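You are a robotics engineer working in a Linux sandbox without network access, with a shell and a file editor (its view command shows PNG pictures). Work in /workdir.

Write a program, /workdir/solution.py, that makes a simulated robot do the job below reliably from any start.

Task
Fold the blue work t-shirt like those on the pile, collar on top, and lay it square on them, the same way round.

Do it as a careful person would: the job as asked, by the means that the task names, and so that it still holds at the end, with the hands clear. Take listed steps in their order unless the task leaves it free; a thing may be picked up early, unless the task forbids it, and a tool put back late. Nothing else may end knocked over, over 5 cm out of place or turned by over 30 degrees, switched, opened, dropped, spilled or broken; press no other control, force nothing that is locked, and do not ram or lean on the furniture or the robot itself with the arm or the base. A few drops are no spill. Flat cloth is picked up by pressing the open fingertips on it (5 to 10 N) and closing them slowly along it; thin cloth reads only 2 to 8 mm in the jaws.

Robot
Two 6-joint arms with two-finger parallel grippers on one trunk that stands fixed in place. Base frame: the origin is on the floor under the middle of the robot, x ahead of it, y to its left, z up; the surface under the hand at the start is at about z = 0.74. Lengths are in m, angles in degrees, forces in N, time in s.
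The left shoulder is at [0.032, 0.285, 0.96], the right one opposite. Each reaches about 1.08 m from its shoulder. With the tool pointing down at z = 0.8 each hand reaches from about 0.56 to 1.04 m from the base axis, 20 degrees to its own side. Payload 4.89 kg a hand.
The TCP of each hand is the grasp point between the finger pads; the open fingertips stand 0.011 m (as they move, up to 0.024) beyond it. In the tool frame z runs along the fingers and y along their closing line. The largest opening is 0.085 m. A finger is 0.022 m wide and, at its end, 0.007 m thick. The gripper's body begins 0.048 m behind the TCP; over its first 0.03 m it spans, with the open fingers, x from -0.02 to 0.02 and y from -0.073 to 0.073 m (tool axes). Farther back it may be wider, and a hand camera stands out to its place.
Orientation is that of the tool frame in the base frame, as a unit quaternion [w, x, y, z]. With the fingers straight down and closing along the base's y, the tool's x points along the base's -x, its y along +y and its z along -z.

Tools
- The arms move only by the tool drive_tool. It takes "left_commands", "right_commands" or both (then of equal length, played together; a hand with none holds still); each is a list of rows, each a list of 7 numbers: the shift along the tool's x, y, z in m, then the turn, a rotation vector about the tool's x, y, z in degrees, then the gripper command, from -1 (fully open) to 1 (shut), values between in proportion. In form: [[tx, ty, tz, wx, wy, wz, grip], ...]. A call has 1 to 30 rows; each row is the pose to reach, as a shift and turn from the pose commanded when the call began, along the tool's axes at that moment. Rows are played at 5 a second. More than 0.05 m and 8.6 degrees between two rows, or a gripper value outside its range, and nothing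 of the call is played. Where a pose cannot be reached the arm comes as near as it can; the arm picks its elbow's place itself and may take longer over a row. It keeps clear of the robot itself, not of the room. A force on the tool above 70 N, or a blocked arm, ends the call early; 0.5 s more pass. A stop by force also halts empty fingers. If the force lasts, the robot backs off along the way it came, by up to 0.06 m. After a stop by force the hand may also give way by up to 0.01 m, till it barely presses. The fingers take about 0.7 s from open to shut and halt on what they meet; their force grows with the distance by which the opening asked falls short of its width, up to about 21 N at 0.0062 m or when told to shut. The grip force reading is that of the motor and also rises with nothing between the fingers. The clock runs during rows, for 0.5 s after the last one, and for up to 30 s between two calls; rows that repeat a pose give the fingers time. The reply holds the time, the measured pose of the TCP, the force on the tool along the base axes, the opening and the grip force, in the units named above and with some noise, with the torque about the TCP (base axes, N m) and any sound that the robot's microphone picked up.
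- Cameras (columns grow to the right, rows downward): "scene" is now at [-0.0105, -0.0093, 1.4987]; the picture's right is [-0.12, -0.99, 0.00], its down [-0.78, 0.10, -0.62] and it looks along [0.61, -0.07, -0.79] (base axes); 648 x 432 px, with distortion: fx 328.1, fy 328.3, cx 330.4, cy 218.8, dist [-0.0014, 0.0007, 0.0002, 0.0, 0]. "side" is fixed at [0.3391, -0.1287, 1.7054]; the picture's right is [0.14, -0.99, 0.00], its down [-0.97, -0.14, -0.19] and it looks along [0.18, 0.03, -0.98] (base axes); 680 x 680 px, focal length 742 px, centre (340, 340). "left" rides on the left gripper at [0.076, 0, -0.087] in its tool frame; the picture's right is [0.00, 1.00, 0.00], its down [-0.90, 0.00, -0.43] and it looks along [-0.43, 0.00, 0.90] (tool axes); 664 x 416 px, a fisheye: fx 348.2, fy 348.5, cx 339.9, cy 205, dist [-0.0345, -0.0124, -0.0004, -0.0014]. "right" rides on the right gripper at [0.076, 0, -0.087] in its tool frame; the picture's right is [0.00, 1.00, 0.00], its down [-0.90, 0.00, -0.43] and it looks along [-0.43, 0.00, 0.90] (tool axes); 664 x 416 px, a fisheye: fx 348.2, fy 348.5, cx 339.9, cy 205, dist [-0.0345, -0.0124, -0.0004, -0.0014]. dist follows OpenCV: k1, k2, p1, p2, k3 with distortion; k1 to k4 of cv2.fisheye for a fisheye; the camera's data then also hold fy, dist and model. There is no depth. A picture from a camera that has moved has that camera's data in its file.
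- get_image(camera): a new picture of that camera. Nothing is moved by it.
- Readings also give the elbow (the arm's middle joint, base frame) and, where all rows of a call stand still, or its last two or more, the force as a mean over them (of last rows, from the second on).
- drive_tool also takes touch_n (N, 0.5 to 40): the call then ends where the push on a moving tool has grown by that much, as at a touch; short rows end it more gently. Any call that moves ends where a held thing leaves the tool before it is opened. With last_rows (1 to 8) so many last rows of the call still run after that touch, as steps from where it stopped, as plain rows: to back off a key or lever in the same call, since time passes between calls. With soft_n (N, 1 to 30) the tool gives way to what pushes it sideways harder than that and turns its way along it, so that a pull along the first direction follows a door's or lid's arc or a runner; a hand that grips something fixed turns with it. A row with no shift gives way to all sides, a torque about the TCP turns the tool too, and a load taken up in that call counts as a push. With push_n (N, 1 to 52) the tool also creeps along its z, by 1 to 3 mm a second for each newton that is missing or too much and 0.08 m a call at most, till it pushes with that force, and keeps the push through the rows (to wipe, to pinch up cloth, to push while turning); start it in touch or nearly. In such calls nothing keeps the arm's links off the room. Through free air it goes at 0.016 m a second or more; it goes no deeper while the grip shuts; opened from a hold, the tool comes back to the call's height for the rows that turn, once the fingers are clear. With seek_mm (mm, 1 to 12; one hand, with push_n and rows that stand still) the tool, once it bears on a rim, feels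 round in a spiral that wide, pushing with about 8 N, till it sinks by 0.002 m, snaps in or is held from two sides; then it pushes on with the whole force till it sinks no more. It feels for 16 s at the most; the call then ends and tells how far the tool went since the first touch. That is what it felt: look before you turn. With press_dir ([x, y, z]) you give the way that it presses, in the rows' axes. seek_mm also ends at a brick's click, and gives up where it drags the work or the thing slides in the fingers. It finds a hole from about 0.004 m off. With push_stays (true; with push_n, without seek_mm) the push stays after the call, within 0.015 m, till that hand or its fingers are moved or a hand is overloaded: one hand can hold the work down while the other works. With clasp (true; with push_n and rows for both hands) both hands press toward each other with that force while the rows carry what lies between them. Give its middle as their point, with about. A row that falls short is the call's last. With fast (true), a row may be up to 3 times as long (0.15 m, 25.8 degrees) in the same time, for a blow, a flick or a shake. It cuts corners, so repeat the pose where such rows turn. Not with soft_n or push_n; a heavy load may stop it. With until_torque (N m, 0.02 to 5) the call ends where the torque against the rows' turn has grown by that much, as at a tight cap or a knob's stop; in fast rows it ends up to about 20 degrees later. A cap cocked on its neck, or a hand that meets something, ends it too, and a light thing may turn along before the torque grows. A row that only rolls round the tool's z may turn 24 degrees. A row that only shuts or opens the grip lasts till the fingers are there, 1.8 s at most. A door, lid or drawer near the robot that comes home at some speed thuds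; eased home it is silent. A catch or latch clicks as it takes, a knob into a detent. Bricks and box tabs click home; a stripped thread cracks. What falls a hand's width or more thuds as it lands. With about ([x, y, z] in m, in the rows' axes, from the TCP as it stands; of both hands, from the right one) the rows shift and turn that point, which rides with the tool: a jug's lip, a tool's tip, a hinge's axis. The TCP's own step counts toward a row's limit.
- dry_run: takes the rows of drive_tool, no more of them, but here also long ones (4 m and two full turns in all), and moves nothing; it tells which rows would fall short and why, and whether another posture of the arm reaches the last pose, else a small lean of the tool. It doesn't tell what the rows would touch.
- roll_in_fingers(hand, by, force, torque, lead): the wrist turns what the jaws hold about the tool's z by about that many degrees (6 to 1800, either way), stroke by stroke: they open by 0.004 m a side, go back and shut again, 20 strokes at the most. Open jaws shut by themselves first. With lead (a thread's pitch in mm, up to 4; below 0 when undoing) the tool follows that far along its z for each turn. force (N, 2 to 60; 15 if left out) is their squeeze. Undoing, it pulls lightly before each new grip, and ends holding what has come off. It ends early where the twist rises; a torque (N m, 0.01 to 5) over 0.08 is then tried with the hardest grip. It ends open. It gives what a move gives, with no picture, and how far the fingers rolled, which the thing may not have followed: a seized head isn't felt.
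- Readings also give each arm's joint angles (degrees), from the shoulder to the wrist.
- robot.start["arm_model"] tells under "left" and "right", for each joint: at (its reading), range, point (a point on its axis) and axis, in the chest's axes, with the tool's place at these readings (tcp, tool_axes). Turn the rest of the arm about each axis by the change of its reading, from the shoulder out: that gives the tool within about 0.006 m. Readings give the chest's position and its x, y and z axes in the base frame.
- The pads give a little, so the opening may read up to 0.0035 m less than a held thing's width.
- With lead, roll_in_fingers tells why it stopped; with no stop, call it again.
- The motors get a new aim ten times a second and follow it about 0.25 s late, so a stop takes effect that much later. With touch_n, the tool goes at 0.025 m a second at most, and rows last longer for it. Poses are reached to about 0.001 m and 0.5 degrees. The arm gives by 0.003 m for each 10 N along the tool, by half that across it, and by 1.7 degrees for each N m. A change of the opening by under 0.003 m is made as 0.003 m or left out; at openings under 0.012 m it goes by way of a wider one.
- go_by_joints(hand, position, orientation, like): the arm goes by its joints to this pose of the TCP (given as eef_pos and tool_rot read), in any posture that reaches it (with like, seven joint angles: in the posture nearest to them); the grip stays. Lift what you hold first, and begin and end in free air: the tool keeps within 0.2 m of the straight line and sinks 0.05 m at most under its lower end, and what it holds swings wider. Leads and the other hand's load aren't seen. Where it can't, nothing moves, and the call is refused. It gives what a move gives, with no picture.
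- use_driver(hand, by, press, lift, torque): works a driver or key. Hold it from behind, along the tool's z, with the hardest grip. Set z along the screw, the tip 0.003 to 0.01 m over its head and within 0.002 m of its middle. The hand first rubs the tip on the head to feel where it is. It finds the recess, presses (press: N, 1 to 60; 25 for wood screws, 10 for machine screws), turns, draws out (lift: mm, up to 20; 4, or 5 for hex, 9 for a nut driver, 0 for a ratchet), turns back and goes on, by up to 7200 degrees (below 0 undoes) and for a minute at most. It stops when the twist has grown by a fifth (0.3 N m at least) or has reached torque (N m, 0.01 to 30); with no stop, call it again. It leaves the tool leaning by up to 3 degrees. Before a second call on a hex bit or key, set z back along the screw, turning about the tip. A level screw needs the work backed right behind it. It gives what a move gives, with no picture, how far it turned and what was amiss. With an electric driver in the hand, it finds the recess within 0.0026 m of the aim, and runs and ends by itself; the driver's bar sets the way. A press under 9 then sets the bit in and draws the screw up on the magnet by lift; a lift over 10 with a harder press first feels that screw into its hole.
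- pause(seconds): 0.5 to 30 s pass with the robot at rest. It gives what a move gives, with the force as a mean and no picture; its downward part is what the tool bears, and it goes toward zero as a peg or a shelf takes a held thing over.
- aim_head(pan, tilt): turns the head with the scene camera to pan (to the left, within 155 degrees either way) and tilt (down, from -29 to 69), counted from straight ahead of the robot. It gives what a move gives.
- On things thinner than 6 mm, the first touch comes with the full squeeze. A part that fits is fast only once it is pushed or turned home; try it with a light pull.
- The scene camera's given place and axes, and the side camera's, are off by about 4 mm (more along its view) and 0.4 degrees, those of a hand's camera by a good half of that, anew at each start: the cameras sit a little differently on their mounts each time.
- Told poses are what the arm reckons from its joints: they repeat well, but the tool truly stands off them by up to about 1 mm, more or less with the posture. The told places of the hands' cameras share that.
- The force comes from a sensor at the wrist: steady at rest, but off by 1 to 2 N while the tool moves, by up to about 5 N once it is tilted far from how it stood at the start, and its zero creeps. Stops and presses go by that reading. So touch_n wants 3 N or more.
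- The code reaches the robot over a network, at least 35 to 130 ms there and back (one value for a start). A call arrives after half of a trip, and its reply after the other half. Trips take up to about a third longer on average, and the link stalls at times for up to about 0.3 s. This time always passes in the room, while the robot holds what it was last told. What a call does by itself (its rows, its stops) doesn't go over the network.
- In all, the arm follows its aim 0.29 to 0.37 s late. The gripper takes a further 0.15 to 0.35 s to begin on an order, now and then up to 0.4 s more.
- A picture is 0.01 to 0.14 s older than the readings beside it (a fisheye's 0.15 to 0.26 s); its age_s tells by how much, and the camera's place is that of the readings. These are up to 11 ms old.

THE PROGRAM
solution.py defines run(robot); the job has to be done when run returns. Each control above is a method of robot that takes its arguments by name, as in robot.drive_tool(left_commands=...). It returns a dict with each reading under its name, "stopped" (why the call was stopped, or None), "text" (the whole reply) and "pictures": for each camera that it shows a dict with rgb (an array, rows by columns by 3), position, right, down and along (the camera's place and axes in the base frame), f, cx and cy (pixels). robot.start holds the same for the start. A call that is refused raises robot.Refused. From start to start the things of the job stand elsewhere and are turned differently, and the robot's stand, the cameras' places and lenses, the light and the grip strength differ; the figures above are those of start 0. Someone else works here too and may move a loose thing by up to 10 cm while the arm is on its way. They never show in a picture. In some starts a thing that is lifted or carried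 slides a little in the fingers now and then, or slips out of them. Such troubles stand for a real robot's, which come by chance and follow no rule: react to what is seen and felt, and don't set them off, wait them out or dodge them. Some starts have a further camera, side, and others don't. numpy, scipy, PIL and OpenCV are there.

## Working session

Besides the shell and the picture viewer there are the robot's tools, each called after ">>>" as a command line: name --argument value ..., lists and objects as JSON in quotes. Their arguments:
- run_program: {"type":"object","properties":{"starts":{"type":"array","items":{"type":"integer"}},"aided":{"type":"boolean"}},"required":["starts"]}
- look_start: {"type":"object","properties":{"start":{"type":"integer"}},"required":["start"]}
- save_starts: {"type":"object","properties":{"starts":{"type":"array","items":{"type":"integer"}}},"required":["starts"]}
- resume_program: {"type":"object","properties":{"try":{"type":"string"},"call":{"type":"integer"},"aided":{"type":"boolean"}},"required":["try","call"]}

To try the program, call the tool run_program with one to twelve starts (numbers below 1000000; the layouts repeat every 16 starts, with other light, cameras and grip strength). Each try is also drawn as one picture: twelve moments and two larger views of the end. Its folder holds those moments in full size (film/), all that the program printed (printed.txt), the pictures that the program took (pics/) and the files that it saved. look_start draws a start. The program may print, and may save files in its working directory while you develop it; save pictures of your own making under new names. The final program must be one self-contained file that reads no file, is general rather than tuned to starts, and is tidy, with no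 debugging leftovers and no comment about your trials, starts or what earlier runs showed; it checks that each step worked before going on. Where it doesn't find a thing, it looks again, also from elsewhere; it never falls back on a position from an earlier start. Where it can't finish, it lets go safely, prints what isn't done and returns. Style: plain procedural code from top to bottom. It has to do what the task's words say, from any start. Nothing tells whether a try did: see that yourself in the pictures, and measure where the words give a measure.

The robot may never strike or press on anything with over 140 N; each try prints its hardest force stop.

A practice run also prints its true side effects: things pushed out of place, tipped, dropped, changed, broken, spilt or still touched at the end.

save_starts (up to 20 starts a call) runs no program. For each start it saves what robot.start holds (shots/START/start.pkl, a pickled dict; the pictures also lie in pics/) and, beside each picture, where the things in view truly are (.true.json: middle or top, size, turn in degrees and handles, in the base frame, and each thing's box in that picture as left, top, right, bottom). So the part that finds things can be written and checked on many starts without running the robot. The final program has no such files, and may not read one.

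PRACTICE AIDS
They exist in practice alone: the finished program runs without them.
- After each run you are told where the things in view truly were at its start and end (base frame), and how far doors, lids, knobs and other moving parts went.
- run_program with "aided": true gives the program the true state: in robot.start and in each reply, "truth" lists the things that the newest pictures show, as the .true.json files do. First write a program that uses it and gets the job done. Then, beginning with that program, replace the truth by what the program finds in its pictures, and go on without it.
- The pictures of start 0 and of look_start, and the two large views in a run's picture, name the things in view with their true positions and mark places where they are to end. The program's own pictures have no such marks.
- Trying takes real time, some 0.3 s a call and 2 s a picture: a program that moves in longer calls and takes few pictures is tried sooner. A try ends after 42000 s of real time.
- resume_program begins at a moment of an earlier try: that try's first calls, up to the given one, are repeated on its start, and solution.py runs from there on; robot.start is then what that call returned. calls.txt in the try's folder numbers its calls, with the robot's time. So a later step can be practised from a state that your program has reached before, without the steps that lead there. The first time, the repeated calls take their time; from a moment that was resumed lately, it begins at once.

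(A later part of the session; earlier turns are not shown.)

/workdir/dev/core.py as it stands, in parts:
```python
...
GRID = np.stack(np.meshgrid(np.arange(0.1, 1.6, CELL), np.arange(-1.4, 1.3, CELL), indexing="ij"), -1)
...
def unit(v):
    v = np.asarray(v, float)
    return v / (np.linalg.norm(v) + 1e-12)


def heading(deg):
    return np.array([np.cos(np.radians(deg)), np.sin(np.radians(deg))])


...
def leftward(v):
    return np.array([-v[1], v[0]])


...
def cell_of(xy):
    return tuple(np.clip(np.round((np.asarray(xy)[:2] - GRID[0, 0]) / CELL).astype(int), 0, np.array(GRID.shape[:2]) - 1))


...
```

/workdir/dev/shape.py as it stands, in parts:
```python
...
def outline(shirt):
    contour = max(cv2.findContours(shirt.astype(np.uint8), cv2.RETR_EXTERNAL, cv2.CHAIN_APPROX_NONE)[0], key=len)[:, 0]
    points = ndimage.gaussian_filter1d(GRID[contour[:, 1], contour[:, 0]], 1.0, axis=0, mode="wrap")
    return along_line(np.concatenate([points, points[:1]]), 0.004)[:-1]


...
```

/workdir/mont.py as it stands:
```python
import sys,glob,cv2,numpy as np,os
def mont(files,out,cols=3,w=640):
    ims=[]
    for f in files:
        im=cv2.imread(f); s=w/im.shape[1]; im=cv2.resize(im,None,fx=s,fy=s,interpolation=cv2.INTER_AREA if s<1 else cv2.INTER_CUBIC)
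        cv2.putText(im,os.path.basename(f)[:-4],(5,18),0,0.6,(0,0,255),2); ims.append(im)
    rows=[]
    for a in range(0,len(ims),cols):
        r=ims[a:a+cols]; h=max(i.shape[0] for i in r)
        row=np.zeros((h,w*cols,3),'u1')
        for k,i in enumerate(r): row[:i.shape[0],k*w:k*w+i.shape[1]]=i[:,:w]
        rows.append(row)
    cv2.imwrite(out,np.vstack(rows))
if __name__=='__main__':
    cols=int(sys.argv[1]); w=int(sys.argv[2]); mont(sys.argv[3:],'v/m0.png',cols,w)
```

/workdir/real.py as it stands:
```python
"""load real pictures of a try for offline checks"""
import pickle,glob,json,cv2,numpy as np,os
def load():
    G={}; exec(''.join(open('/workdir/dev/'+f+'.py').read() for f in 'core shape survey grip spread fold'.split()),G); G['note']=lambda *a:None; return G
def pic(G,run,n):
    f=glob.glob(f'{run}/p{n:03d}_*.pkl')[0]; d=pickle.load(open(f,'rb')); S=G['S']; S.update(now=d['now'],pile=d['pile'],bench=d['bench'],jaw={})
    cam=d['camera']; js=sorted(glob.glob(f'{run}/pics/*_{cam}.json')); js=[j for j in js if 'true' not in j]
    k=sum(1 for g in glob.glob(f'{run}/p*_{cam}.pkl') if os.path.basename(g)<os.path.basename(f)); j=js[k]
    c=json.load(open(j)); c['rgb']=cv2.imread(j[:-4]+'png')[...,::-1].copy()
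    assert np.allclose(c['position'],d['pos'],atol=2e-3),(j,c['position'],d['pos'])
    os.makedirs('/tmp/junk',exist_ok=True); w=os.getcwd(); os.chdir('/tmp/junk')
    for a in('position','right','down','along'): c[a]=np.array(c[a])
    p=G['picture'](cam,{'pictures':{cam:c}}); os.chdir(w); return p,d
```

```bash
cd /workdir; cat > t14.py <<'E'
import real,cv2,numpy as np,pickle
from scipy import ndimage
G=real.load(); globals().update({k:v for k,v in G.items() if not k.startswith('__')})
def farthest(points, way, depth=0.012):
    along = points @ way
    return points[(along > along.max() - depth) & (np.linalg.norm(points - points[along.argmax()], axis=1) < 0.04)].mean(0)
def hem_corners(shirt, seen):
    points = GRID[shirt]
    points = points[points[:, 0] < points[:, 0].min() + 0.17]
    left, right = (farthest(points, heading(a), 0.004) for a in (135, -135))
    along, width = unit(right - left), np.linalg.norm(right - left)
    inward = leftward(along)
    edge = (outline(shirt) - left) @ np.array([along, inward]).T
    edge = edge[(edge[:, 0] > 0.03) & (edge[:, 0] < width - 0.03) & (edge[:, 1] < 0.1)]
    if len(edge)<10: return width,9,9,0
    bow = np.polyfit(*edge.T, 2)
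    rough = np.abs(edge[:, 1] - np.polyval(bow, edge[:, 0])).max()
    body = [(shirt | ~seen)[cell_of(p + d * inward)] for p in (left + 0.08 * along, right - 0.08 * along) for d in np.arange(0.04, 0.26, 0.02)]
    return width, rough, np.abs(edge[:,1]).max(), np.mean(body)
for d in pickle.load(open('/tmp/lays.pkl','rb')):
    c=np.array(d['truth']['own_corners']); near=GRID[d['shirt']][:,0].min()
    ishem=c[:2,2].max()<0.77 and c[:2,0].max()<near+0.16 and np.linalg.norm(c[0]-c[1])>0.3
    w,r,b,body=hem_corners(d['shirt'],d['seen'])
    if ishem or (0.3<w<0.55 and r<0.03): print(d['run'][5:],d['n'],'HEM %.2f'%np.linalg.norm(c[0]-c[1]) if ishem else '        ','span %.2f depth %.2f | w %.2f rough %.3f bow %.3f body %.2f'%(d['span'],d['depth'],w,r,b,body))
E
python3 t14.py
```

```text
013_start0 17 HEM 0.38 span 0.44 depth 0.66 | w 0.40 rough 0.013 bow 0.055 body 1.00
013_start0 29          span 0.72 depth 0.38 | w 0.47 rough 0.029 bow 0.056 body 1.00
013_start0 38          span 0.73 depth 0.43 | w 0.39 rough 0.008 bow 0.028 body 1.00
013_start1 17 HEM 0.46 span 0.54 depth 0.51 | w 0.44 rough 0.009 bow 0.026 body 1.00
013_start1 29          span 0.66 depth 0.33 | w 0.46 rough 0.025 bow 0.049 body 0.86
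013_start1 32          span 0.52 depth 0.60 | w 0.43 rough 0.029 bow 0.077 body 1.00
013_start1 35 HEM 0.44 span 0.54 depth 0.54 | w 0.45 rough 0.003 bow 0.014 body 1.00
013_start11 17 HEM 0.45 span 0.38 depth 0.58 | w 0.46 rough 0.006 bow 0.009 body 1.00
013_start11 32          span 0.66 depth 0.32 | w 0.50 rough 0.020 bow 0.071 body 1.00
013_start13 17 HEM 0.46 span 0.59 depth 0.53 | w 0.45 rough 0.008 bow 0.027 body 1.00
013_start13 41          span 0.72 depth 0.47 | w 0.35 rough 0.003 bow 0.022 body 1.00
013_start14 32 HEM 0.37 span 0.38 depth 0.63 | w 0.39 rough 0.006 bow 0.047 body 1.00
013_start2 17 HEM 0.37 span 0.41 depth 0.63 | w 0.41 rough 0.012 bow 0.051 body 1.00
013_start2 39          span 0.76 depth 0.44 | w 0.34 rough 0.007 bow 0.034 body 1.00
013_start3 17 HEM 0.42 span 0.50 depth 0.55 | w 0.39 rough 0.005 bow 0.026 body 1.00
013_start3 29          span 0.74 depth 0.42 | w 0.45 rough 0.024 bow 0.062 body 1.00
013_start3 32          span 0.60 depth 0.40 | w 0.31 rough 0.005 bow 0.052 body 1.00
013_start3 35          span 0.34 depth 0.70 | w 0.31 rough 0.009 bow 0.046 body 1.00
013_start5 17 HEM 0.41 span 0.43 depth 0.64 | w 0.42 rough 0.007 bow 0.041 body 1.00
013_start5 37          span 0.64 depth 0.43 | w 0.54 rough 0.025 bow 0.036 body 1.00
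013_start6 20 HEM 0.44 span 0.53 depth 0.50 | w 0.44 rough 0.008 bow 0.023 body 1.00
013_start6 35 HEM 0.36 span 0.44 depth 0.59 | w 0.42 rough 0.004 bow 0.018 body 1.00
013_start7 17          span 0.68 depth 0.43 | w 0.33 rough 0.008 bow 0.039 body 1.00
013_start7 20 HEM 0.38 span 0.50 depth 0.56 | w 0.40 rough 0.003 bow 0.021 body 1.00
013_start7 32          span 0.74 depth 0.37 | w 0.51 rough 0.025 bow 0.035 body 1.00
013_start7 38          span 0.43 depth 0.66 | w 0.34 rough 0.009 bow 0.041 body 1.00
013_start8 14          span 0.65 depth 0.35 | w 0.52 rough 0.025 bow 0.053 body 1.00
013_start8 20          span 0.66 depth 0.35 | w 0.51 rough 0.021 bow 0.055 body 1.00
013_start8 23          span 0.31 depth 0.69 | w 0.40 rough 0.005 bow 0.058 body 1.00
013_start8 32          span 0.39 depth 0.68 | w 0.38 rough 0.017 bow 0.060 body 1.00
013_start9 14          span 0.67 depth 0.29 | w 0.30 rough 0.001 bow 0.020 body 1.00
013_start9 29          span 0.66 depth 0.47 | w 0.34 rough 0.003 bow 0.023 body 1.00
013_start9 32          span 0.54 depth 0.57 | w 0.54 rough 0.010 bow 0.063 body 1.00
013_start9 35 HEM 0.44 span 0.50 depth 0.54 | w 0.46 rough 0.006 bow 0.022 body 1.00
014_start0 17 HEM 0.46 span 0.46 depth 0.61 | w 0.44 rough 0.003 bow 0.020 body 1.00
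014_start0 37          span 0.46 depth 0.66 | w 0.46 rough 0.017 bow 0.098 body 1.00
014_start1 17 HEM 0.36 span 0.57 depth 0.54 | w 0.38 rough 0.012 bow 0.045 body 1.00
014_start1 21          span 0.37 depth 0.59 | w 0.41 rough 0.013 bow 0.042 body 1.00
014_start11 14          span 0.73 depth 0.44 | w 0.34 rough 0.002 bow 0.031 body 1.00
014_start11 25          span 0.66 depth 0.37 | w 0.33 rough 0.027 bow 0.100 body 1.00
014_start11 39 HEM 0.45 span 0.52 depth 0.53 | w 0.47 rough 0.003 bow 0.035 body 1.00
014_start13 17          span 0.46 depth 0.70 | w 0.33 rough 0.002 bow 0.022 body 1.00
014_start13 24          span 0.82 depth 0.44 | w 0.33 rough 0.002 bow 0.015 body 1.00
014_start13 28          span 0.32 depth 0.64 | w 0.34 rough 0.013 bow 0.084 body 1.00
014_start13 35          span 0.76 depth 0.42 | w 0.36 rough 0.030 bow 0.028 body 1.00
014_start13 46 HEM 0.44 span 0.65 depth 0.54 | w 0.45 rough 0.005 bow 0.020 body 1.00
014_start14 14          span 0.69 depth 0.26 | w 0.38 rough 0.024 bow 0.025 body 0.82
014_start14 20          span 0.77 depth 0.39 | w 0.47 rough 0.017 bow 0.055 body 1.00
014_start14 23 HEM 0.48 span 0.67 depth 0.48 | w 0.47 rough 0.003 bow 0.014 body 1.00
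014_start2 14          span 0.72 depth 0.50 | w 0.33 rough 0.003 bow 0.015 body 1.00
014_start2 18 HEM 0.37 span 0.33 depth 0.61 | w 0.39 rough 0.015 bow 0.053 body 1.00
014_start2 25          span 0.69 depth 0.31 | w 0.47 rough 0.016 bow 0.046 body 1.00
014_start2 29 HEM 0.49 span 0.51 depth 0.54 | w 0.47 rough 0.003 bow 0.022 body 1.00
014_start2 33          span 0.49 depth 0.64 | w 0.46 rough 0.015 bow 0.089 body 1.00
014_start3 17 HEM 0.48 span 0.56 depth 0.54 | w 0.46 rough 0.003 bow 0.036 body 1.00
014_start3 21          span 0.48 depth 0.63 | w 0.52 rough 0.013 bow 0.090 body 1.00
014_start3 34          span 0.66 depth 0.45 | w 0.34 rough 0.004 bow 0.018 body 1.00
014_start3 37          span 0.64 depth 0.52 | w 0.33 rough 0.005 bow 0.022 body 1.00
014_start3 40          span 0.66 depth 0.44 | w 0.32 rough 0.009 bow 0.044 body 1.00
014_start5 17 HEM 0.38 span 0.43 depth 0.58 | w 0.41 rough 0.012 bow 0.070 body 1.00
014_start5 37          span 0.46 depth 0.63 | w 0.44 rough 0.014 bow 0.062 body 1.00
014_start6 17          span 0.69 depth 0.40 | w 0.32 rough 0.002 bow 0.015 body 1.00
014_start6 20 HEM 0.46 span 0.56 depth 0.53 | w 0.44 rough 0.005 bow 0.033 body 1.00
014_start6 24          span 0.47 depth 0.60 | w 0.49 rough 0.007 bow 0.076 body 1.00
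014_start6 40          span 0.76 depth 0.39 | w 0.41 rough 0.013 bow 0.049 body 1.00
014_start6 43 HEM 0.45 span 0.65 depth 0.51 | w 0.39 rough 0.004 bow 0.005 body 1.00
014_start7 20 HEM 0.47 span 0.56 depth 0.56 | w 0.46 rough 0.003 bow 0.015 body 1.00
014_start8 17 HEM 0.37 span 0.40 depth 0.68 | w 0.38 rough 0.011 bow 0.036 body 1.00
014_start8 24          span 0.81 depth 0.44 | w 0.33 rough 0.002 bow 0.016 body 1.00
014_start8 38          span 0.59 depth 0.47 | w 0.34 rough 0.002 bow 0.020 body 1.00
014_start9 17 HEM 0.44 span 0.39 depth 0.66 | w 0.44 rough 0.004 bow 0.025 body 1.00
014_start9 24          span 0.73 depth 0.36 | w 0.47 rough 0.013 bow 0.052 body 1.00
014_start9 28 HEM 0.37 span 0.48 depth 0.60 | w 0.41 rough 0.003 bow 0.013 body 1.00
014_start9 39 HEM 0.46 span 0.77 depth 0.52 | w 0.46 rough 0.003 bow 0.007 body 1.00
014_start9 49 HEM 0.38 span 0.52 depth 0.43 | w 0.39 rough 0.002 bow 0.010 body 1.00
```

```bash
cd /workdir; python3 mont.py 4 480 runs/014_start2/d010* runs/014_start2/d011* runs/014_start7/d009* runs/014_start7/d010*; python3 -c "
import cv2; print(cv2.imread('v/m0.png').shape)"
```

```text
(480, 1920, 3)
```

View /workdir/v/m0.png

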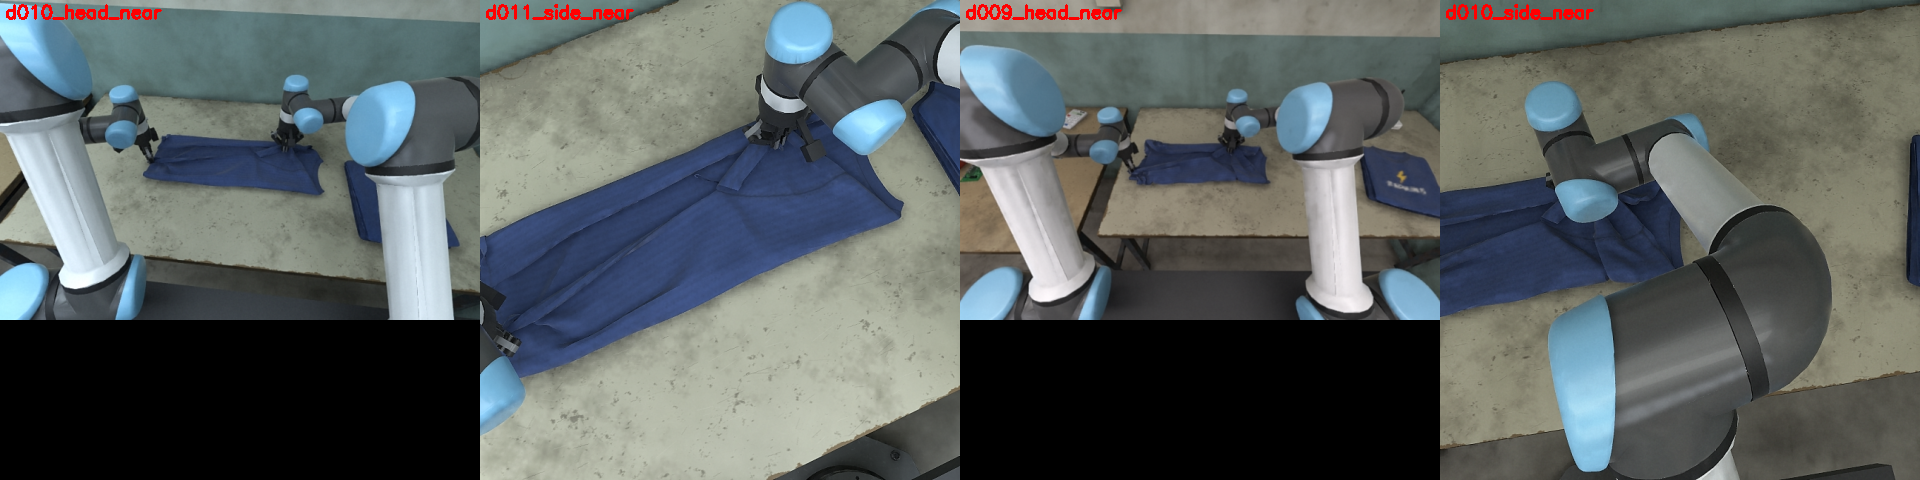

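```bash
cd /workdir; cat dev/e6.py; cat sim/r3.py sim/r4.py; wc -l sim/*.py
```

```text
def views():
    shot("side"); return shot("scene")

def hang_length(hand):
    p = pose(hand)[0]
    look_at([p[0], p[1], 1.05])
    pic = shot("scene")
    m = cloth(pic)
    Y, Z = np.meshgrid(np.arange(-0.13, 0.13, 0.004), np.arange(0.0, 1.0, 0.004))
    v, ok = sample(pic, m, np.stack([Y * 0 + p[0], p[1] + Y, p[2] - Z], -1))
    n, lab, st, _ = cv2.connectedComponentsWithStats(v)
    k = 1 + np.argmax(st[1:, 4])
    return Z[lab == k].max()

def tip_of(hand, x, y, d):
    look_at([x, y, 0.85])
    pic = views()
    m, ok = sample(pic, cloth(pic), plane(TABLE + 0.005))
    m = (m > 0) & (np.abs(GX - x) < 0.2) & (np.abs(GY - y) < 0.3)
    m = blob(m, (x, y))
    s = np.where(m, GX * d[0] + GY * d[1], -9)
    sel = s > s.max() - 0.02
    return np.array([GX[sel].mean(), GY[sel].mean()])

def run(robot):
    begin(robot)
    k = which(robot)
    T = truth(robot.start)[0]
    c = np.array(T["centre"]); x = c[0]
    y0 = 0.1
    mode = {0: "neck", 5: "neck", 9: "neck", 8: "top", 13: "top", 11: "h1", 15: "h1", 2: "h1"}[k]
    note(mode)
    if mode == "neck":
        grab_neck(robot)
    elif mode == "top":
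        move(right=([c[0], c[1], 0.95], down(0), -0.6), left=([0.45, 0.5, 1.1], down(0)))
        move(right=([c[0], c[1], 0.82], down(0)))
        squeeze(["right"], n=1)
    else:
        h = np.array(T["own_corners"][0])
        d = unit((c - h) * [1, 1, 0])
        move(right=([h[0], h[1], 0.95], down(0), -0.6), left=([0.45, 0.5, 1.1], down(0)))
        pinch(above=0.1, right=(h + d * 0.012, down(np.degrees(np.arctan2(d[1], d[0])))))
    hold, free = "right", "left"
    for it in range(1 if mode == "h1" else 2):
        sg = -INWARD[hold]
        through(**{hold: glide(hold, [[x, y0, 1.1], [x, y0, 1.65]], 0, 3), free: glide(free, [[0.45, -0.45 * sg, 1.0], [0.45, -0.5 * sg, 1.05]], 0, 3)})
        ln = hang_length(hold)
        note("hang", ln)
        through(**{hold: glide(hold, [[x, y0 - 0.05 * sg, TABLE + ln + 0.02], [x, y0 + 0.33 * sg, TABLE + ln - 0.25]], 0, 2)})
        t = tip_of(hold, x, y0, [0, -sg])
        note("tip", t)
        pinch(**{free: (t + [0, 0.012 * sg], down(90 * INWARD[free]))})
        shot(free)
        if it == (0 if mode == "h1" else 1):
            break
        through(**{hold: [([x, y0 + 0.33 * sg, 0.95], down(0))], free: [([x, y0 - 0.05 * sg, 0.95], down(0))]}, turn=8.5)
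        move(**{hold: (None, None, -1)})
        hold, free = free, hold
    yl, yr = y0 + 0.33, y0 - 0.33
    through(left=glide("left", [[x, yl - 0.05, 1.15], [x, yl, 1.35]], 0, 2), right=glide("right", [[x, yr + 0.05, 1.15], [x, yr, 1.35]], 0, 2))
    look_at([x, y0, 1.05]); views()
    for _ in range(2):
        yl += 0.03; yr -= 0.03
        move(left=([x, yl, 1.35],), right=([x, yr, 1.35],))
    views()
    through(left=glide("left", [[x - 0.12, yl, 1.25], [x + 0.28, yl, 0.8]], 0, 2), right=glide("right", [[x - 0.12, yr, 1.25], [x + 0.28, yr, 0.8]], 0, 2))
    look_at([x, y0, 0.8]); views()
from bot import *
import traceback
def one(seed):
    G,b,S=prepare(seed); t0=time.time(); orig=G['first_grip'],G['second_grip']
    def first():
        G['first_grip']=orig[0]
        G['withdraw'](G['HANDS'])
        x=max(b.bench['front']+0.1,0.45); y=G['work_y'](0.7); b.c.flat([x+0.64,y,180],seed//16%2==1); b.c.still=0
        return G['take_hold']({'left':(np.array([x,y+0.22]),G['heading'](-45),0.045),'right':(np.array([x,y-0.22]),G['heading'](45),0.045)})
    def second(h): G['second_grip']=orig[1]; S['newer']='left'; return 0.41
    G['first_grip'],G['second_grip']=first,second; hook(G,'spread_out',before=lambda:S.update(rounds=3))
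    for n in ('lay_end','hem_to_side','inspect_side'): hook(G,n,after=lambda r,*a,n=n:b.snap(n,size=1.0,px=250))
    for n in ('inspect_strip','inspect_packet'): hook(G,n,after=lambda r,*a,n=n:b.snap(n,size=0.75,px=250))
    try: G['run'](b)
    except Exception: b.warn.insert(0,traceback.format_exc()[-400:])
    b.snap('end',b.pile[:2],0.6,250); return b.film[:4]+b.film[4:][-4:],f'{seed} t={b.t:.0f} lays={S["lays"]} real={time.time()-t0:.0f} {score(b)} {b.warn[:2]}'
batch(one,[int(a) for a in sys.argv[1:]],8)
from bot import *
import traceback
def one(seed):
    G,b,S=prepare(seed); t0=time.time()
    def spread():
        G['withdraw'](G['HANDS']); top=max(G['left_end'](S['pile'])+0.06,min(-0.28,S['bench']['left']-0.7))
        c=b.c; a,d=c.U[:,0].copy(),c.U[:,1]; z=np.full(len(a),T+0.0013); h=0.14
        for s in (1,-1):
            m=s*a>h; z[m]+=0.003+0.003*(s<0)*np.clip((np.abs(c.U[m,0])-0.17)/0.04,0,1); a[m]=s*2*h-a[m]
        x=G['strip_x'](); c.X[:,0]=x+a; c.X[:,1]=top+d; c.X[:,2]=z; c.V[:]=0; c.still=0; b.idle(1); S['shirt']=np.array([x,top+0.3]); return [np.array([x,top,90.])]
    G['spread_out']=spread; G['fold_near_side']=lambda f:f
    if len(sys.argv)>1 and '=' in sys.argv[1]: hook(G,'pile_in_reach',before=lambda *a:S.update(eval(sys.argv[1].replace('=',':'))))
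    for n in ('inspect_packet',): hook(G,n,after=lambda r,*a,n=n:b.snap(n,size=0.6,px=250))
    try: G['run'](b)
    except Exception: b.warn.insert(0,traceback.format_exc()[-400:])
    tr=[l for l in open('log.txt') if l.startswith(('TROUBLE','pile goal','variant'))]
    b.snap('end',b.pile[:2],0.6,250); b.film+=b.film[-1:]; return b.film[:2],f'{seed} t={b.t:.0f} real={time.time()-t0:.0f} {score(b)} home {(b.pile-b.home).round(3)} {b.warn[:2]} {tr[1:]} {S["roll"],S["chest twist"],S["waist twist"]}'
batch(one,[int(a) for a in sys.argv[1:] if '=' not in a],-8)
  165 sim/bot.py
   16 sim/c1.py
   21 sim/c2.py
  339 sim/cloth.py
   17 sim/e1.py
   23 sim/e2.py
   14 sim/e3.py
   51 sim/e4.py
   34 sim/e5.py
   22 sim/e6.py
   27 sim/ex.py
  163 sim/jit.py
   10 sim/r1.py
   14 sim/r2.py
   17 sim/r3.py
   18 sim/r4.py
   43 sim/rig.py
  994 total
```

```bash
cd /workdir; cat sim/bot.py; ls sim
```

```text
"""Stand-in robot with my own cloth; runs solution.py closed loop."""
import pickle, sys, os, copy, time, json, glob, inspect, numpy as np, cv2
sys.path.insert(0,'/workdir/sim')
from scipy.spatial.transform import Rotation, Slerp
from rig import *
PILES={0:(0.542,-0.512,-89),1:(0.465,-0.241,-71),2:(0.532,-0.461,-87),3:(0.775,-0.39,-92),4:(0.81,-0.41,-75),5:(0.538,-0.479,-95),6:(0.538,-0.295,-103),7:(0.562,-0.878,-107),8:(0.42,-0.468,-83),9:(0.607,-0.564,-104),10:(0.64,-0.262,-100),11:(0.626,-0.464,-73),12:(0.745,-0.48,-82),13:(0.592,-0.432,-77),14:(0.727,-0.581,-73),15:(0.574,-0.375,-77)}
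HEAPS=[(0.54,-0.075),(0.53,0.131),(0.553,0.116),(0.806,0.199),(0.699,0.151),(0.486,0.077),(0.563,0.177),(0.563,-0.425),(0.531,0.072),(0.567,-0.054),(0.629,0.141),(0.591,0.018),(0.705,0.064),(0.548,-0.001),(0.704,-0.127),(0.524,0.122)]
BENCH=[(.26,.74),(.20,.93),(.25,.84),(.55,.94),(.50,.89),(.21,.78),(.26,.8),(.31,.40),(.21,.80),(.36,.74),(.30,.94),(.31,.83),(.40,.79),(.25,.80),(.40,.69),(.25,.8)]
class Refused(Exception): pass
def load(path='/workdir/solution.py'):
    G={}; exec(compile(open(path).read(),'<solution>','exec'),G); return G
def params(seed):
    g=np.random.default_rng(seed+1000); lu=lambda a,b:float(np.exp(g.uniform(np.log(a),np.log(b))))
    return dict(stretch=lu(120,400),shear=lu(40,150),bend=lu(1e-6,8e-6),mu=g.uniform(0.5,0.9),mu_self=g.uniform(0.4,0.9),drag=g.uniform(1.5,3.5))
def heap(seed):
    f=f'/tmp/heap{seed}.npy'
    if not os.path.exists(f):
        g=np.random.default_rng(seed); r=Rig(bend=2e-5,mu_self=0.9); c=r.c; c.flat([0,0,g.uniform(0,360)],g.random()<0.5)
        r.pinch({'left':(c.point((g.uniform(-.2,.2),g.uniform(0.08,0.6))),0)}); r.go(left=[0,0,1.5],speed=0.5); r.wait(1)
        r.go(left=[*g.uniform(-.06,.06,2),0.82],speed=0.5); r.release(wait=2); np.save(f,c.X-[*(c.X.min(0)+c.X.max(0))[:2]/2,0])
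    return np.load(f)
class Bot:
    Refused=Refused
    def __init__(s,G,seed,**par):
        s.G=G; s.seed=seed; k=s.k=seed%16; s.rng=np.random.default_rng(seed); s.par={**params(seed),**par}; s.c=c=Cloth(**s.par)
        s.start=pickle.load(open(f'/workdir/shots/{k}/start.pkl','rb')); s.pile=np.array(PILES[k])+[0,0,90]; s.home=s.pile.copy(); c.pile(s.pile)
        s.bench={'front':BENCH[k][0],'back':BENCH[k][0]+0.79,'left':BENCH[k][1],'right':s.pile[1]-0.47}; c.e['PAR'][8:10]=BENCH[k]
        c.X[:]=heap(seed)+[*HEAPS[k],0]; c.advance(200)
        s.t=0; s.P={}; s.w={h:0.085 for h in H}; s.grips={}; s.w0={}; s.F={h:np.zeros(3) for h in H}; s.calls=0; s.film=[]; s.warn=[]
        for h in H:
            w,x,y,z=s.start[h+'_tool_rot']; s.P[h]=(np.array(s.start[h+'_eef_pos']),Rotation.from_quat([x,y,z,w]).as_matrix())
        s.aim=dict(s.P); s.want=dict(s.w); s.slip=0
        s.cams=copy.deepcopy(s.start['pictures']); s.gaze=s.start['head pan, tilt']; s.err={n:(s.rng.normal(0,0.002,3)*q,Rotation.from_rotvec(s.rng.normal(0,0.25,3)*q,degrees=True).as_matrix()) for n,q in(('scene',1),('side',1),('left',.55),('right',.55))}
        s.restart()
    def restart(s): s.start={**s.start,**s.reply({n:s.get_image(n)['pictures'][n] for n in('scene','left','right')})}
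    def truth(s):
        p=lambda *uv:s.c.point(uv).round(3).tolist()
        return [{'name':'blue','centre':[*HEAPS[s.k],0.78],'own_corners':[p(-.22,.64),p(.22,.64),p(-.345,.19),p(.345,.19)],'neck':p(0,.025),'top_z':round(float(s.c.X[:,2].max()),3)},{'name':'folded','centre':s.pile[:2].tolist(),'yaw':s.pile[2]-90}]
    def reply(s,pics={},stopped=None):
        r={'stopped':stopped,'time_s':s.t,'text':'','pictures':pics,'truth':s.truth() if pics else []}
        for h,(p,R) in s.P.items():
            x,y,z,w=Rotation.from_matrix(R).as_quat()
            r.update({h+'_eef_pos':p.copy(),h+'_tool_rot':[w,x,y,z],h+'_grip_width':round(max(s.w[h],0.004 if s.grips.get(h) else 0),4),h+'_wrist_force':s.F[h].round(1).tolist()})
        return r
    def tip(s,h): p,R=s.P[h]; return p+R[:,2]*s.G['fingertip'](s.w[h])
    def floor(s,xy):
        a=np.radians(s.pile[2]); d=xy[:2]-s.pile[:2]
        return 0.779 if abs(d@[np.cos(a),np.sin(a)])<0.186 and abs(d@[-np.sin(a),np.cos(a)])<0.143 else T
    def sync(s): s.c.set_pins([(k,w) for h in s.grips for k,w,*_ in s.grips[h]])
    def tick(s):
        for h in H:
            (p,R),(pa,Ra)=s.P[h],s.aim[h]; q=0.33; old=s.tip(h)
            if np.abs(pa-p).max()+np.abs(Ra-R).max()>1e-6:
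                s.P[h]=(p+(pa-p)*q,R@Rotation.from_rotvec(Rotation.from_matrix(R.T@Ra).as_rotvec()*q).as_matrix())
            dw=np.clip(s.want[h]-s.w[h],-0.004,0.004); tip=s.tip(h); R=s.P[h][1]; fl=s.floor(tip); low=tip[2]-0.011*abs(R[2,0])-fl
            if dw<-1e-4 and h not in s.grips and low<0.005 and s.want[h]<s.w[h]-0.003:
                yaw=s.G['yaw_of'](R); a=np.radians(yaw); Y=R.T@np.array([[np.cos(a),-np.sin(a),0],[np.sin(a),np.cos(a),0],[0,0,1]]); base=np.array([*tip[:2],fl])
                s.grips[h]=[(k,w,Y@l[0]+R.T@(base-tip),Y@l[1]+R.T@(base-tip)) for k,w,l in grab(s.c,base,yaw,s.w[h])]; s.w0[h]=s.w[h]; s.sync()
            if h in s.grips and dw>1e-4 and s.w[h]>0.008 and (low>0.003 or s.w[h]>=s.w0[h]-0.002 or s.want[h]-s.w[h]<0.0045): del s.grips[h]; s.sync()
            if s.grips.get(h) and tip[2]>T+0.1 and s.rng.random()<s.slip*0.04: s.grips[h]=[]; s.sync(); s.warn.append(f'slip {h} {s.t:.0f}')
            s.w[h]+=dw; tip=s.tip(h)
            if tip[2]<0.765:
                a=np.radians(s.pile[2]); ax,ay=np.array([np.cos(a),np.sin(a)]),np.array([-np.sin(a),np.cos(a)])
                f=np.array([tip[:2]+R[:2,1]*g*(s.w[h]/2+0.004) for g in(-1,1)])-s.pile[:2]; u,v=f@ax,f@ay; pen=0.154-np.abs(v)
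                if (np.abs(u)<0.186).all() and pen.max()>0:
                    if pen.max()>0.03: s.warn.append(f'{h} hit the pile {s.t:.0f}')
                    else:
                        sg=-np.sign(v[0]); shift=ay*sg*pen.max(); turn=np.degrees((pen[1]-pen[0])*sg/(u[1]-u[0]+1e-9))*(abs(u[1]-u[0])>0.05)*0.3*(pen.min()>-0.01)
                        on=s.c.X[:,2]>0.777; on&=np.linalg.norm(s.c.X[:,:2]-s.pile[:2],axis=1)<0.28
                        if on.mean()>0.8: b=np.radians(turn); s.c.X[:,:2]=(s.c.X[:,:2]-s.pile[:2])@np.array([[np.cos(b),np.sin(b)],[-np.sin(b),np.cos(b)]])+s.pile[:2]+shift
                        s.pile=s.pile+[*shift,turn]; s.c.pile(s.pile)
        goal=[]
        for h in s.grips:
            q=np.clip(1-s.w[h]/s.w0[h],0,1); tip=s.tip(h); goal+=[tip+s.P[h][1]@(a+(b-a)*q) for _,_,a,b in s.grips[h]]
        goal=np.array(goal).reshape(-1,3)
        if len(goal): goal[:,2]=np.maximum(goal[:,2],[s.floor(g)+0.0013 for g in goal])
        f=s.c.advance(10,goal); i=0; s.F={h:np.zeros(3) for h in H}
        for h in s.grips: s.F[h]=f[i:i+len(s.grips[h])].sum(0).astype(float); i+=len(s.grips[h])
        s.t+=0.04
    def idle(s,t):
        for _ in range(int(round(t/0.04))): s.tick()
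    def drive_tool(s,left_commands=None,right_commands=None,fast=False,touch_n=None,**k):
        cm={h:c for h,c in (('left',left_commands),('right',right_commands)) if c}; G=s.G
        assert len({len(c) for c in cm.values()})==1
        n=len(next(iter(cm.values()))); assert 1<=n<=30
        P0=dict(s.aim); lim=3 if fast else 1; F0=dict(s.F); why=None; s.idle(0.12)
        for i in range(n):
            legs={}; dur=0.2
            for h,c in cm.items():
                p0,R0=P0[h]; p=p0+R0@np.array(c[i][:3]); R=R0@Rotation.from_rotvec(c[i][3:6],degrees=True).as_matrix()
                spin=Rotation.from_matrix(s.aim[h][1].T@R).as_rotvec(); d=np.linalg.norm(p-s.aim[h][0]); a=np.degrees(np.linalg.norm(spin))
                if d>0.05*lim+1e-3 or a>8.6*lim+0.2: raise Refused(f'row {i} {h} {d:.3f} {a:.1f}')
                legs[h]=(*s.aim[h],p,spin); s.want[h]=(1-c[i][6])/2*0.085; po=G['posture'](h,p,R)
                if touch_n: dur=max(dur,d/0.025)
                if d<0.012 and abs(s.want[h]-s.w[h])>0.004: dur=max(dur,0.2+abs(s.want[h]-s.w[h])/0.1)
                if po['span']>0.817 or po['span']<0.15 or abs(po['roll'])>178: s.warn.append(f"reach {h} {p.round(3)} {po['span']:.3f} {po['roll']:.0f} {s.where()}")
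            m=int(round(dur/0.04))
            for q in np.arange(1,m+1)/m:
                for h,(p0,R0,p,spin) in legs.items(): s.aim[h]=(p0+(p-p0)*q,R0@Rotation.from_rotvec(spin*q).as_matrix())
                s.tick()
                if touch_n and any(-(s.F[h]-F0[h])@G['unit'](l[2]-l[0])>touch_n*0.7 for h,l in legs.items()): why='touch'; break
            cl=G['gap'](*(G['beads'](G['limbs'](h,*s.aim[h],s.w[h])) for h in H))
            if cl<0.003: s.warn.append(f'clearance {cl:.3f} {s.aim["left"][0].round(2)} {s.aim["right"][0].round(2)} {s.where()}')
            if why: break
        s.idle(0.6); s.calls+=1
        for h in H: s.P[h]=s.aim[h]
        return s.reply(stopped=why)
    def where(s): return '>'.join(f.function for f in inspect.stack(0)[::-1] if f.filename=='<solution>')
    def aim_head(s,pan,tilt): s.gaze=(pan,tilt); s.idle(1.2); return s.reply()
    def pause(s,seconds): s.idle(seconds); return s.reply()
    def get_image(s,camera):
        G=s.G; told=dict(s.cams[camera])
        if camera=='scene':
            pan,tilt=np.radians(s.gaze); al=np.array([np.cos(pan)*np.cos(tilt),np.sin(pan)*np.cos(tilt),-np.sin(tilt)]); ri=np.array([np.sin(pan),-np.cos(pan),0])
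            told.update(along=al,right=ri,down=np.cross(al,ri))
        elif camera in s.P:
            p,R=s.P[camera]; told.update(position=p+R@[0.076,0,-0.087],right=R@[0,1,0],down=R@[-0.903,0,-0.43],along=R@[-0.43,0,0.903])
        c=dict(told); dp,dR=s.err[camera]; c['position']=np.array(c['position'])+dp
        for a in('right','down','along'): c[a]=dR@c[a]
        Hh,W=c['rgb'].shape[:2]
        if ('rays',camera) not in s.cams: s.cams['rays',camera]=G['rays']({**c,'right':[1,0,0],'down':[0,1,0],'along':[0,0,1]},*np.meshgrid(np.arange(W,dtype=float),np.arange(Hh,dtype=float))).astype('f4')
        d=s.cams['rays',camera]@np.array([c['right'],c['down'],c['along']],'f4'); o=c['position']; dz=np.minimum(d[...,2],-1e-3)
        hit=lambda z:(o[0]+(z-o[2])/dz*d[...,0],o[1]+(z-o[2])/dz*d[...,1])
        im=np.zeros((Hh,W,3),'u1'); im[:]=(90,90,85); x,y=hit(T); b=s.bench; on=(x>b['front'])&(x<b['back'])&(y<b['left'])&(y>b['right'])
        im[on]=(150,145,115); zb=np.where(on,dz/(T-0.002-o[2]),0).astype('f4'); a=np.radians(s.pile[2])
        for z in (0.745,0.76,0.775):
            x,y=hit(z); x=x-s.pile[0]; y=y-s.pile[1]; u,v=x*np.cos(a)+y*np.sin(a),y*np.cos(a)-x*np.sin(a)
            m=(u>-0.186)&(np.abs(v)<0.143); m[m]=u[m]<0.186-np.interp(np.abs(v[m]),*PATTERN[:6].T)
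            im[m]=TEX[((0.186-u[m])*1000).astype(int),(350-v[m]*1000).astype(int)] if z>0.77 else BLUE; zb[m]=dz[m]/(z-o[2])
        u,v,_=G['project'](c,s.c.X); rel=s.c.X-o; s.c.draw(im,u,v,np.where(rel@c['along']>0.25*np.linalg.norm(rel,axis=1),1/np.linalg.norm(rel,axis=1),0),zb)
        told['rgb']=im; s.idle(0.2)
        return s.reply({camera:told})
    def snap(s,label,centre=None,size=1.0,px=330,kind='top'):
        s.film.append((s.c.view((s.c.X.min(0)+s.c.X.max(0))[:2 if kind=='top' else 3]/2 if centre is None else np.array(centre),size,px,kind),f'{s.seed} {label} {s.t:.0f}'))
def hook(G,name,before=None,after=None):
    f=G[name]
    def g(*a,**k):
        if before: before(*a)
        r=f(*a,**k)
        if after: after(r,*a)
        return r
    G[name]=g
def batch(fn,seeds,cols=6,path='/workdir/v/m0.png'):
    import multiprocessing as mp
    cv2.setNumThreads(1)
    with mp.get_context('fork').Pool(2) as pool: out=pool.map(fn,seeds,1)
    ims=[];lab=[]
    for film,text in out:
        print(text); film=film[:cols] if cols>0 else film
        if cols>0 and film: film=film+[(film[0][0]*0,'')]*(cols-len(film))
        ims+=[f[0] for f in film]; lab+=[f[1] for f in film]
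    if ims: sheet(ims,abs(cols),path,lab)
    return out
def prepare(seed,**par):
    os.makedirs(f'/tmp/s{seed}',exist_ok=True); os.chdir(f'/tmp/s{seed}'); os.system('rm -f *')
    G=load(); b=Bot(G,seed,**par); S=G['S']; G['watch']=lambda *a,**k:None
    def survey(): S['pile']=b.pile.copy(); S['bench']=dict(b.bench); return b.c.X.mean(0)[:2].astype(float)
    G['survey']=survey
    return G,b,S
def score(b,pile=None):
    """size and edge errors of the folded shirt against the pile (cm), fill of its box, height"""
    c=b.c; pile=b.pile if pile is None else pile; a=np.radians(pile[2]); d=c.X[:,:2]-pile[:2]; u,v=d@[np.cos(a),np.sin(a)],d@[-np.sin(a),np.cos(a)]
    im=c.view(pile[:2],0.6,300,bg=(0,0,0)); o=c.e['OUT'][:90000].reshape(300,300,4); m=o[...,3]!=0; box=cv2.minAreaRect(np.argwhere(m).astype('f4'))
    n=c.point((0,0.025))[:2]-pile[:2]
    return f"far {100*(u.max()-.186):+.1f} near {100*(-u.min()-.186):+.1f} left {100*(v.max()-.143):+.1f} right {100*(-v.min()-.143):+.1f} neck {100*(n@[-np.sin(a),np.cos(a)]):+.1f} fill {m.sum()/np.prod(box[1]):.2f} front {(o[...,3]<0).sum()/m.sum():.2f} top {100*(c.X[:,2].max()-0.779):.1f}"
bot.py
c1.py
c2.py
cloth.py
e1.py
e2.py
e3.py
e4.py
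e5.py
e6.py
ex.py
jit.py
r1.py
r2.py
r3.py
r4.py
rig.py
```

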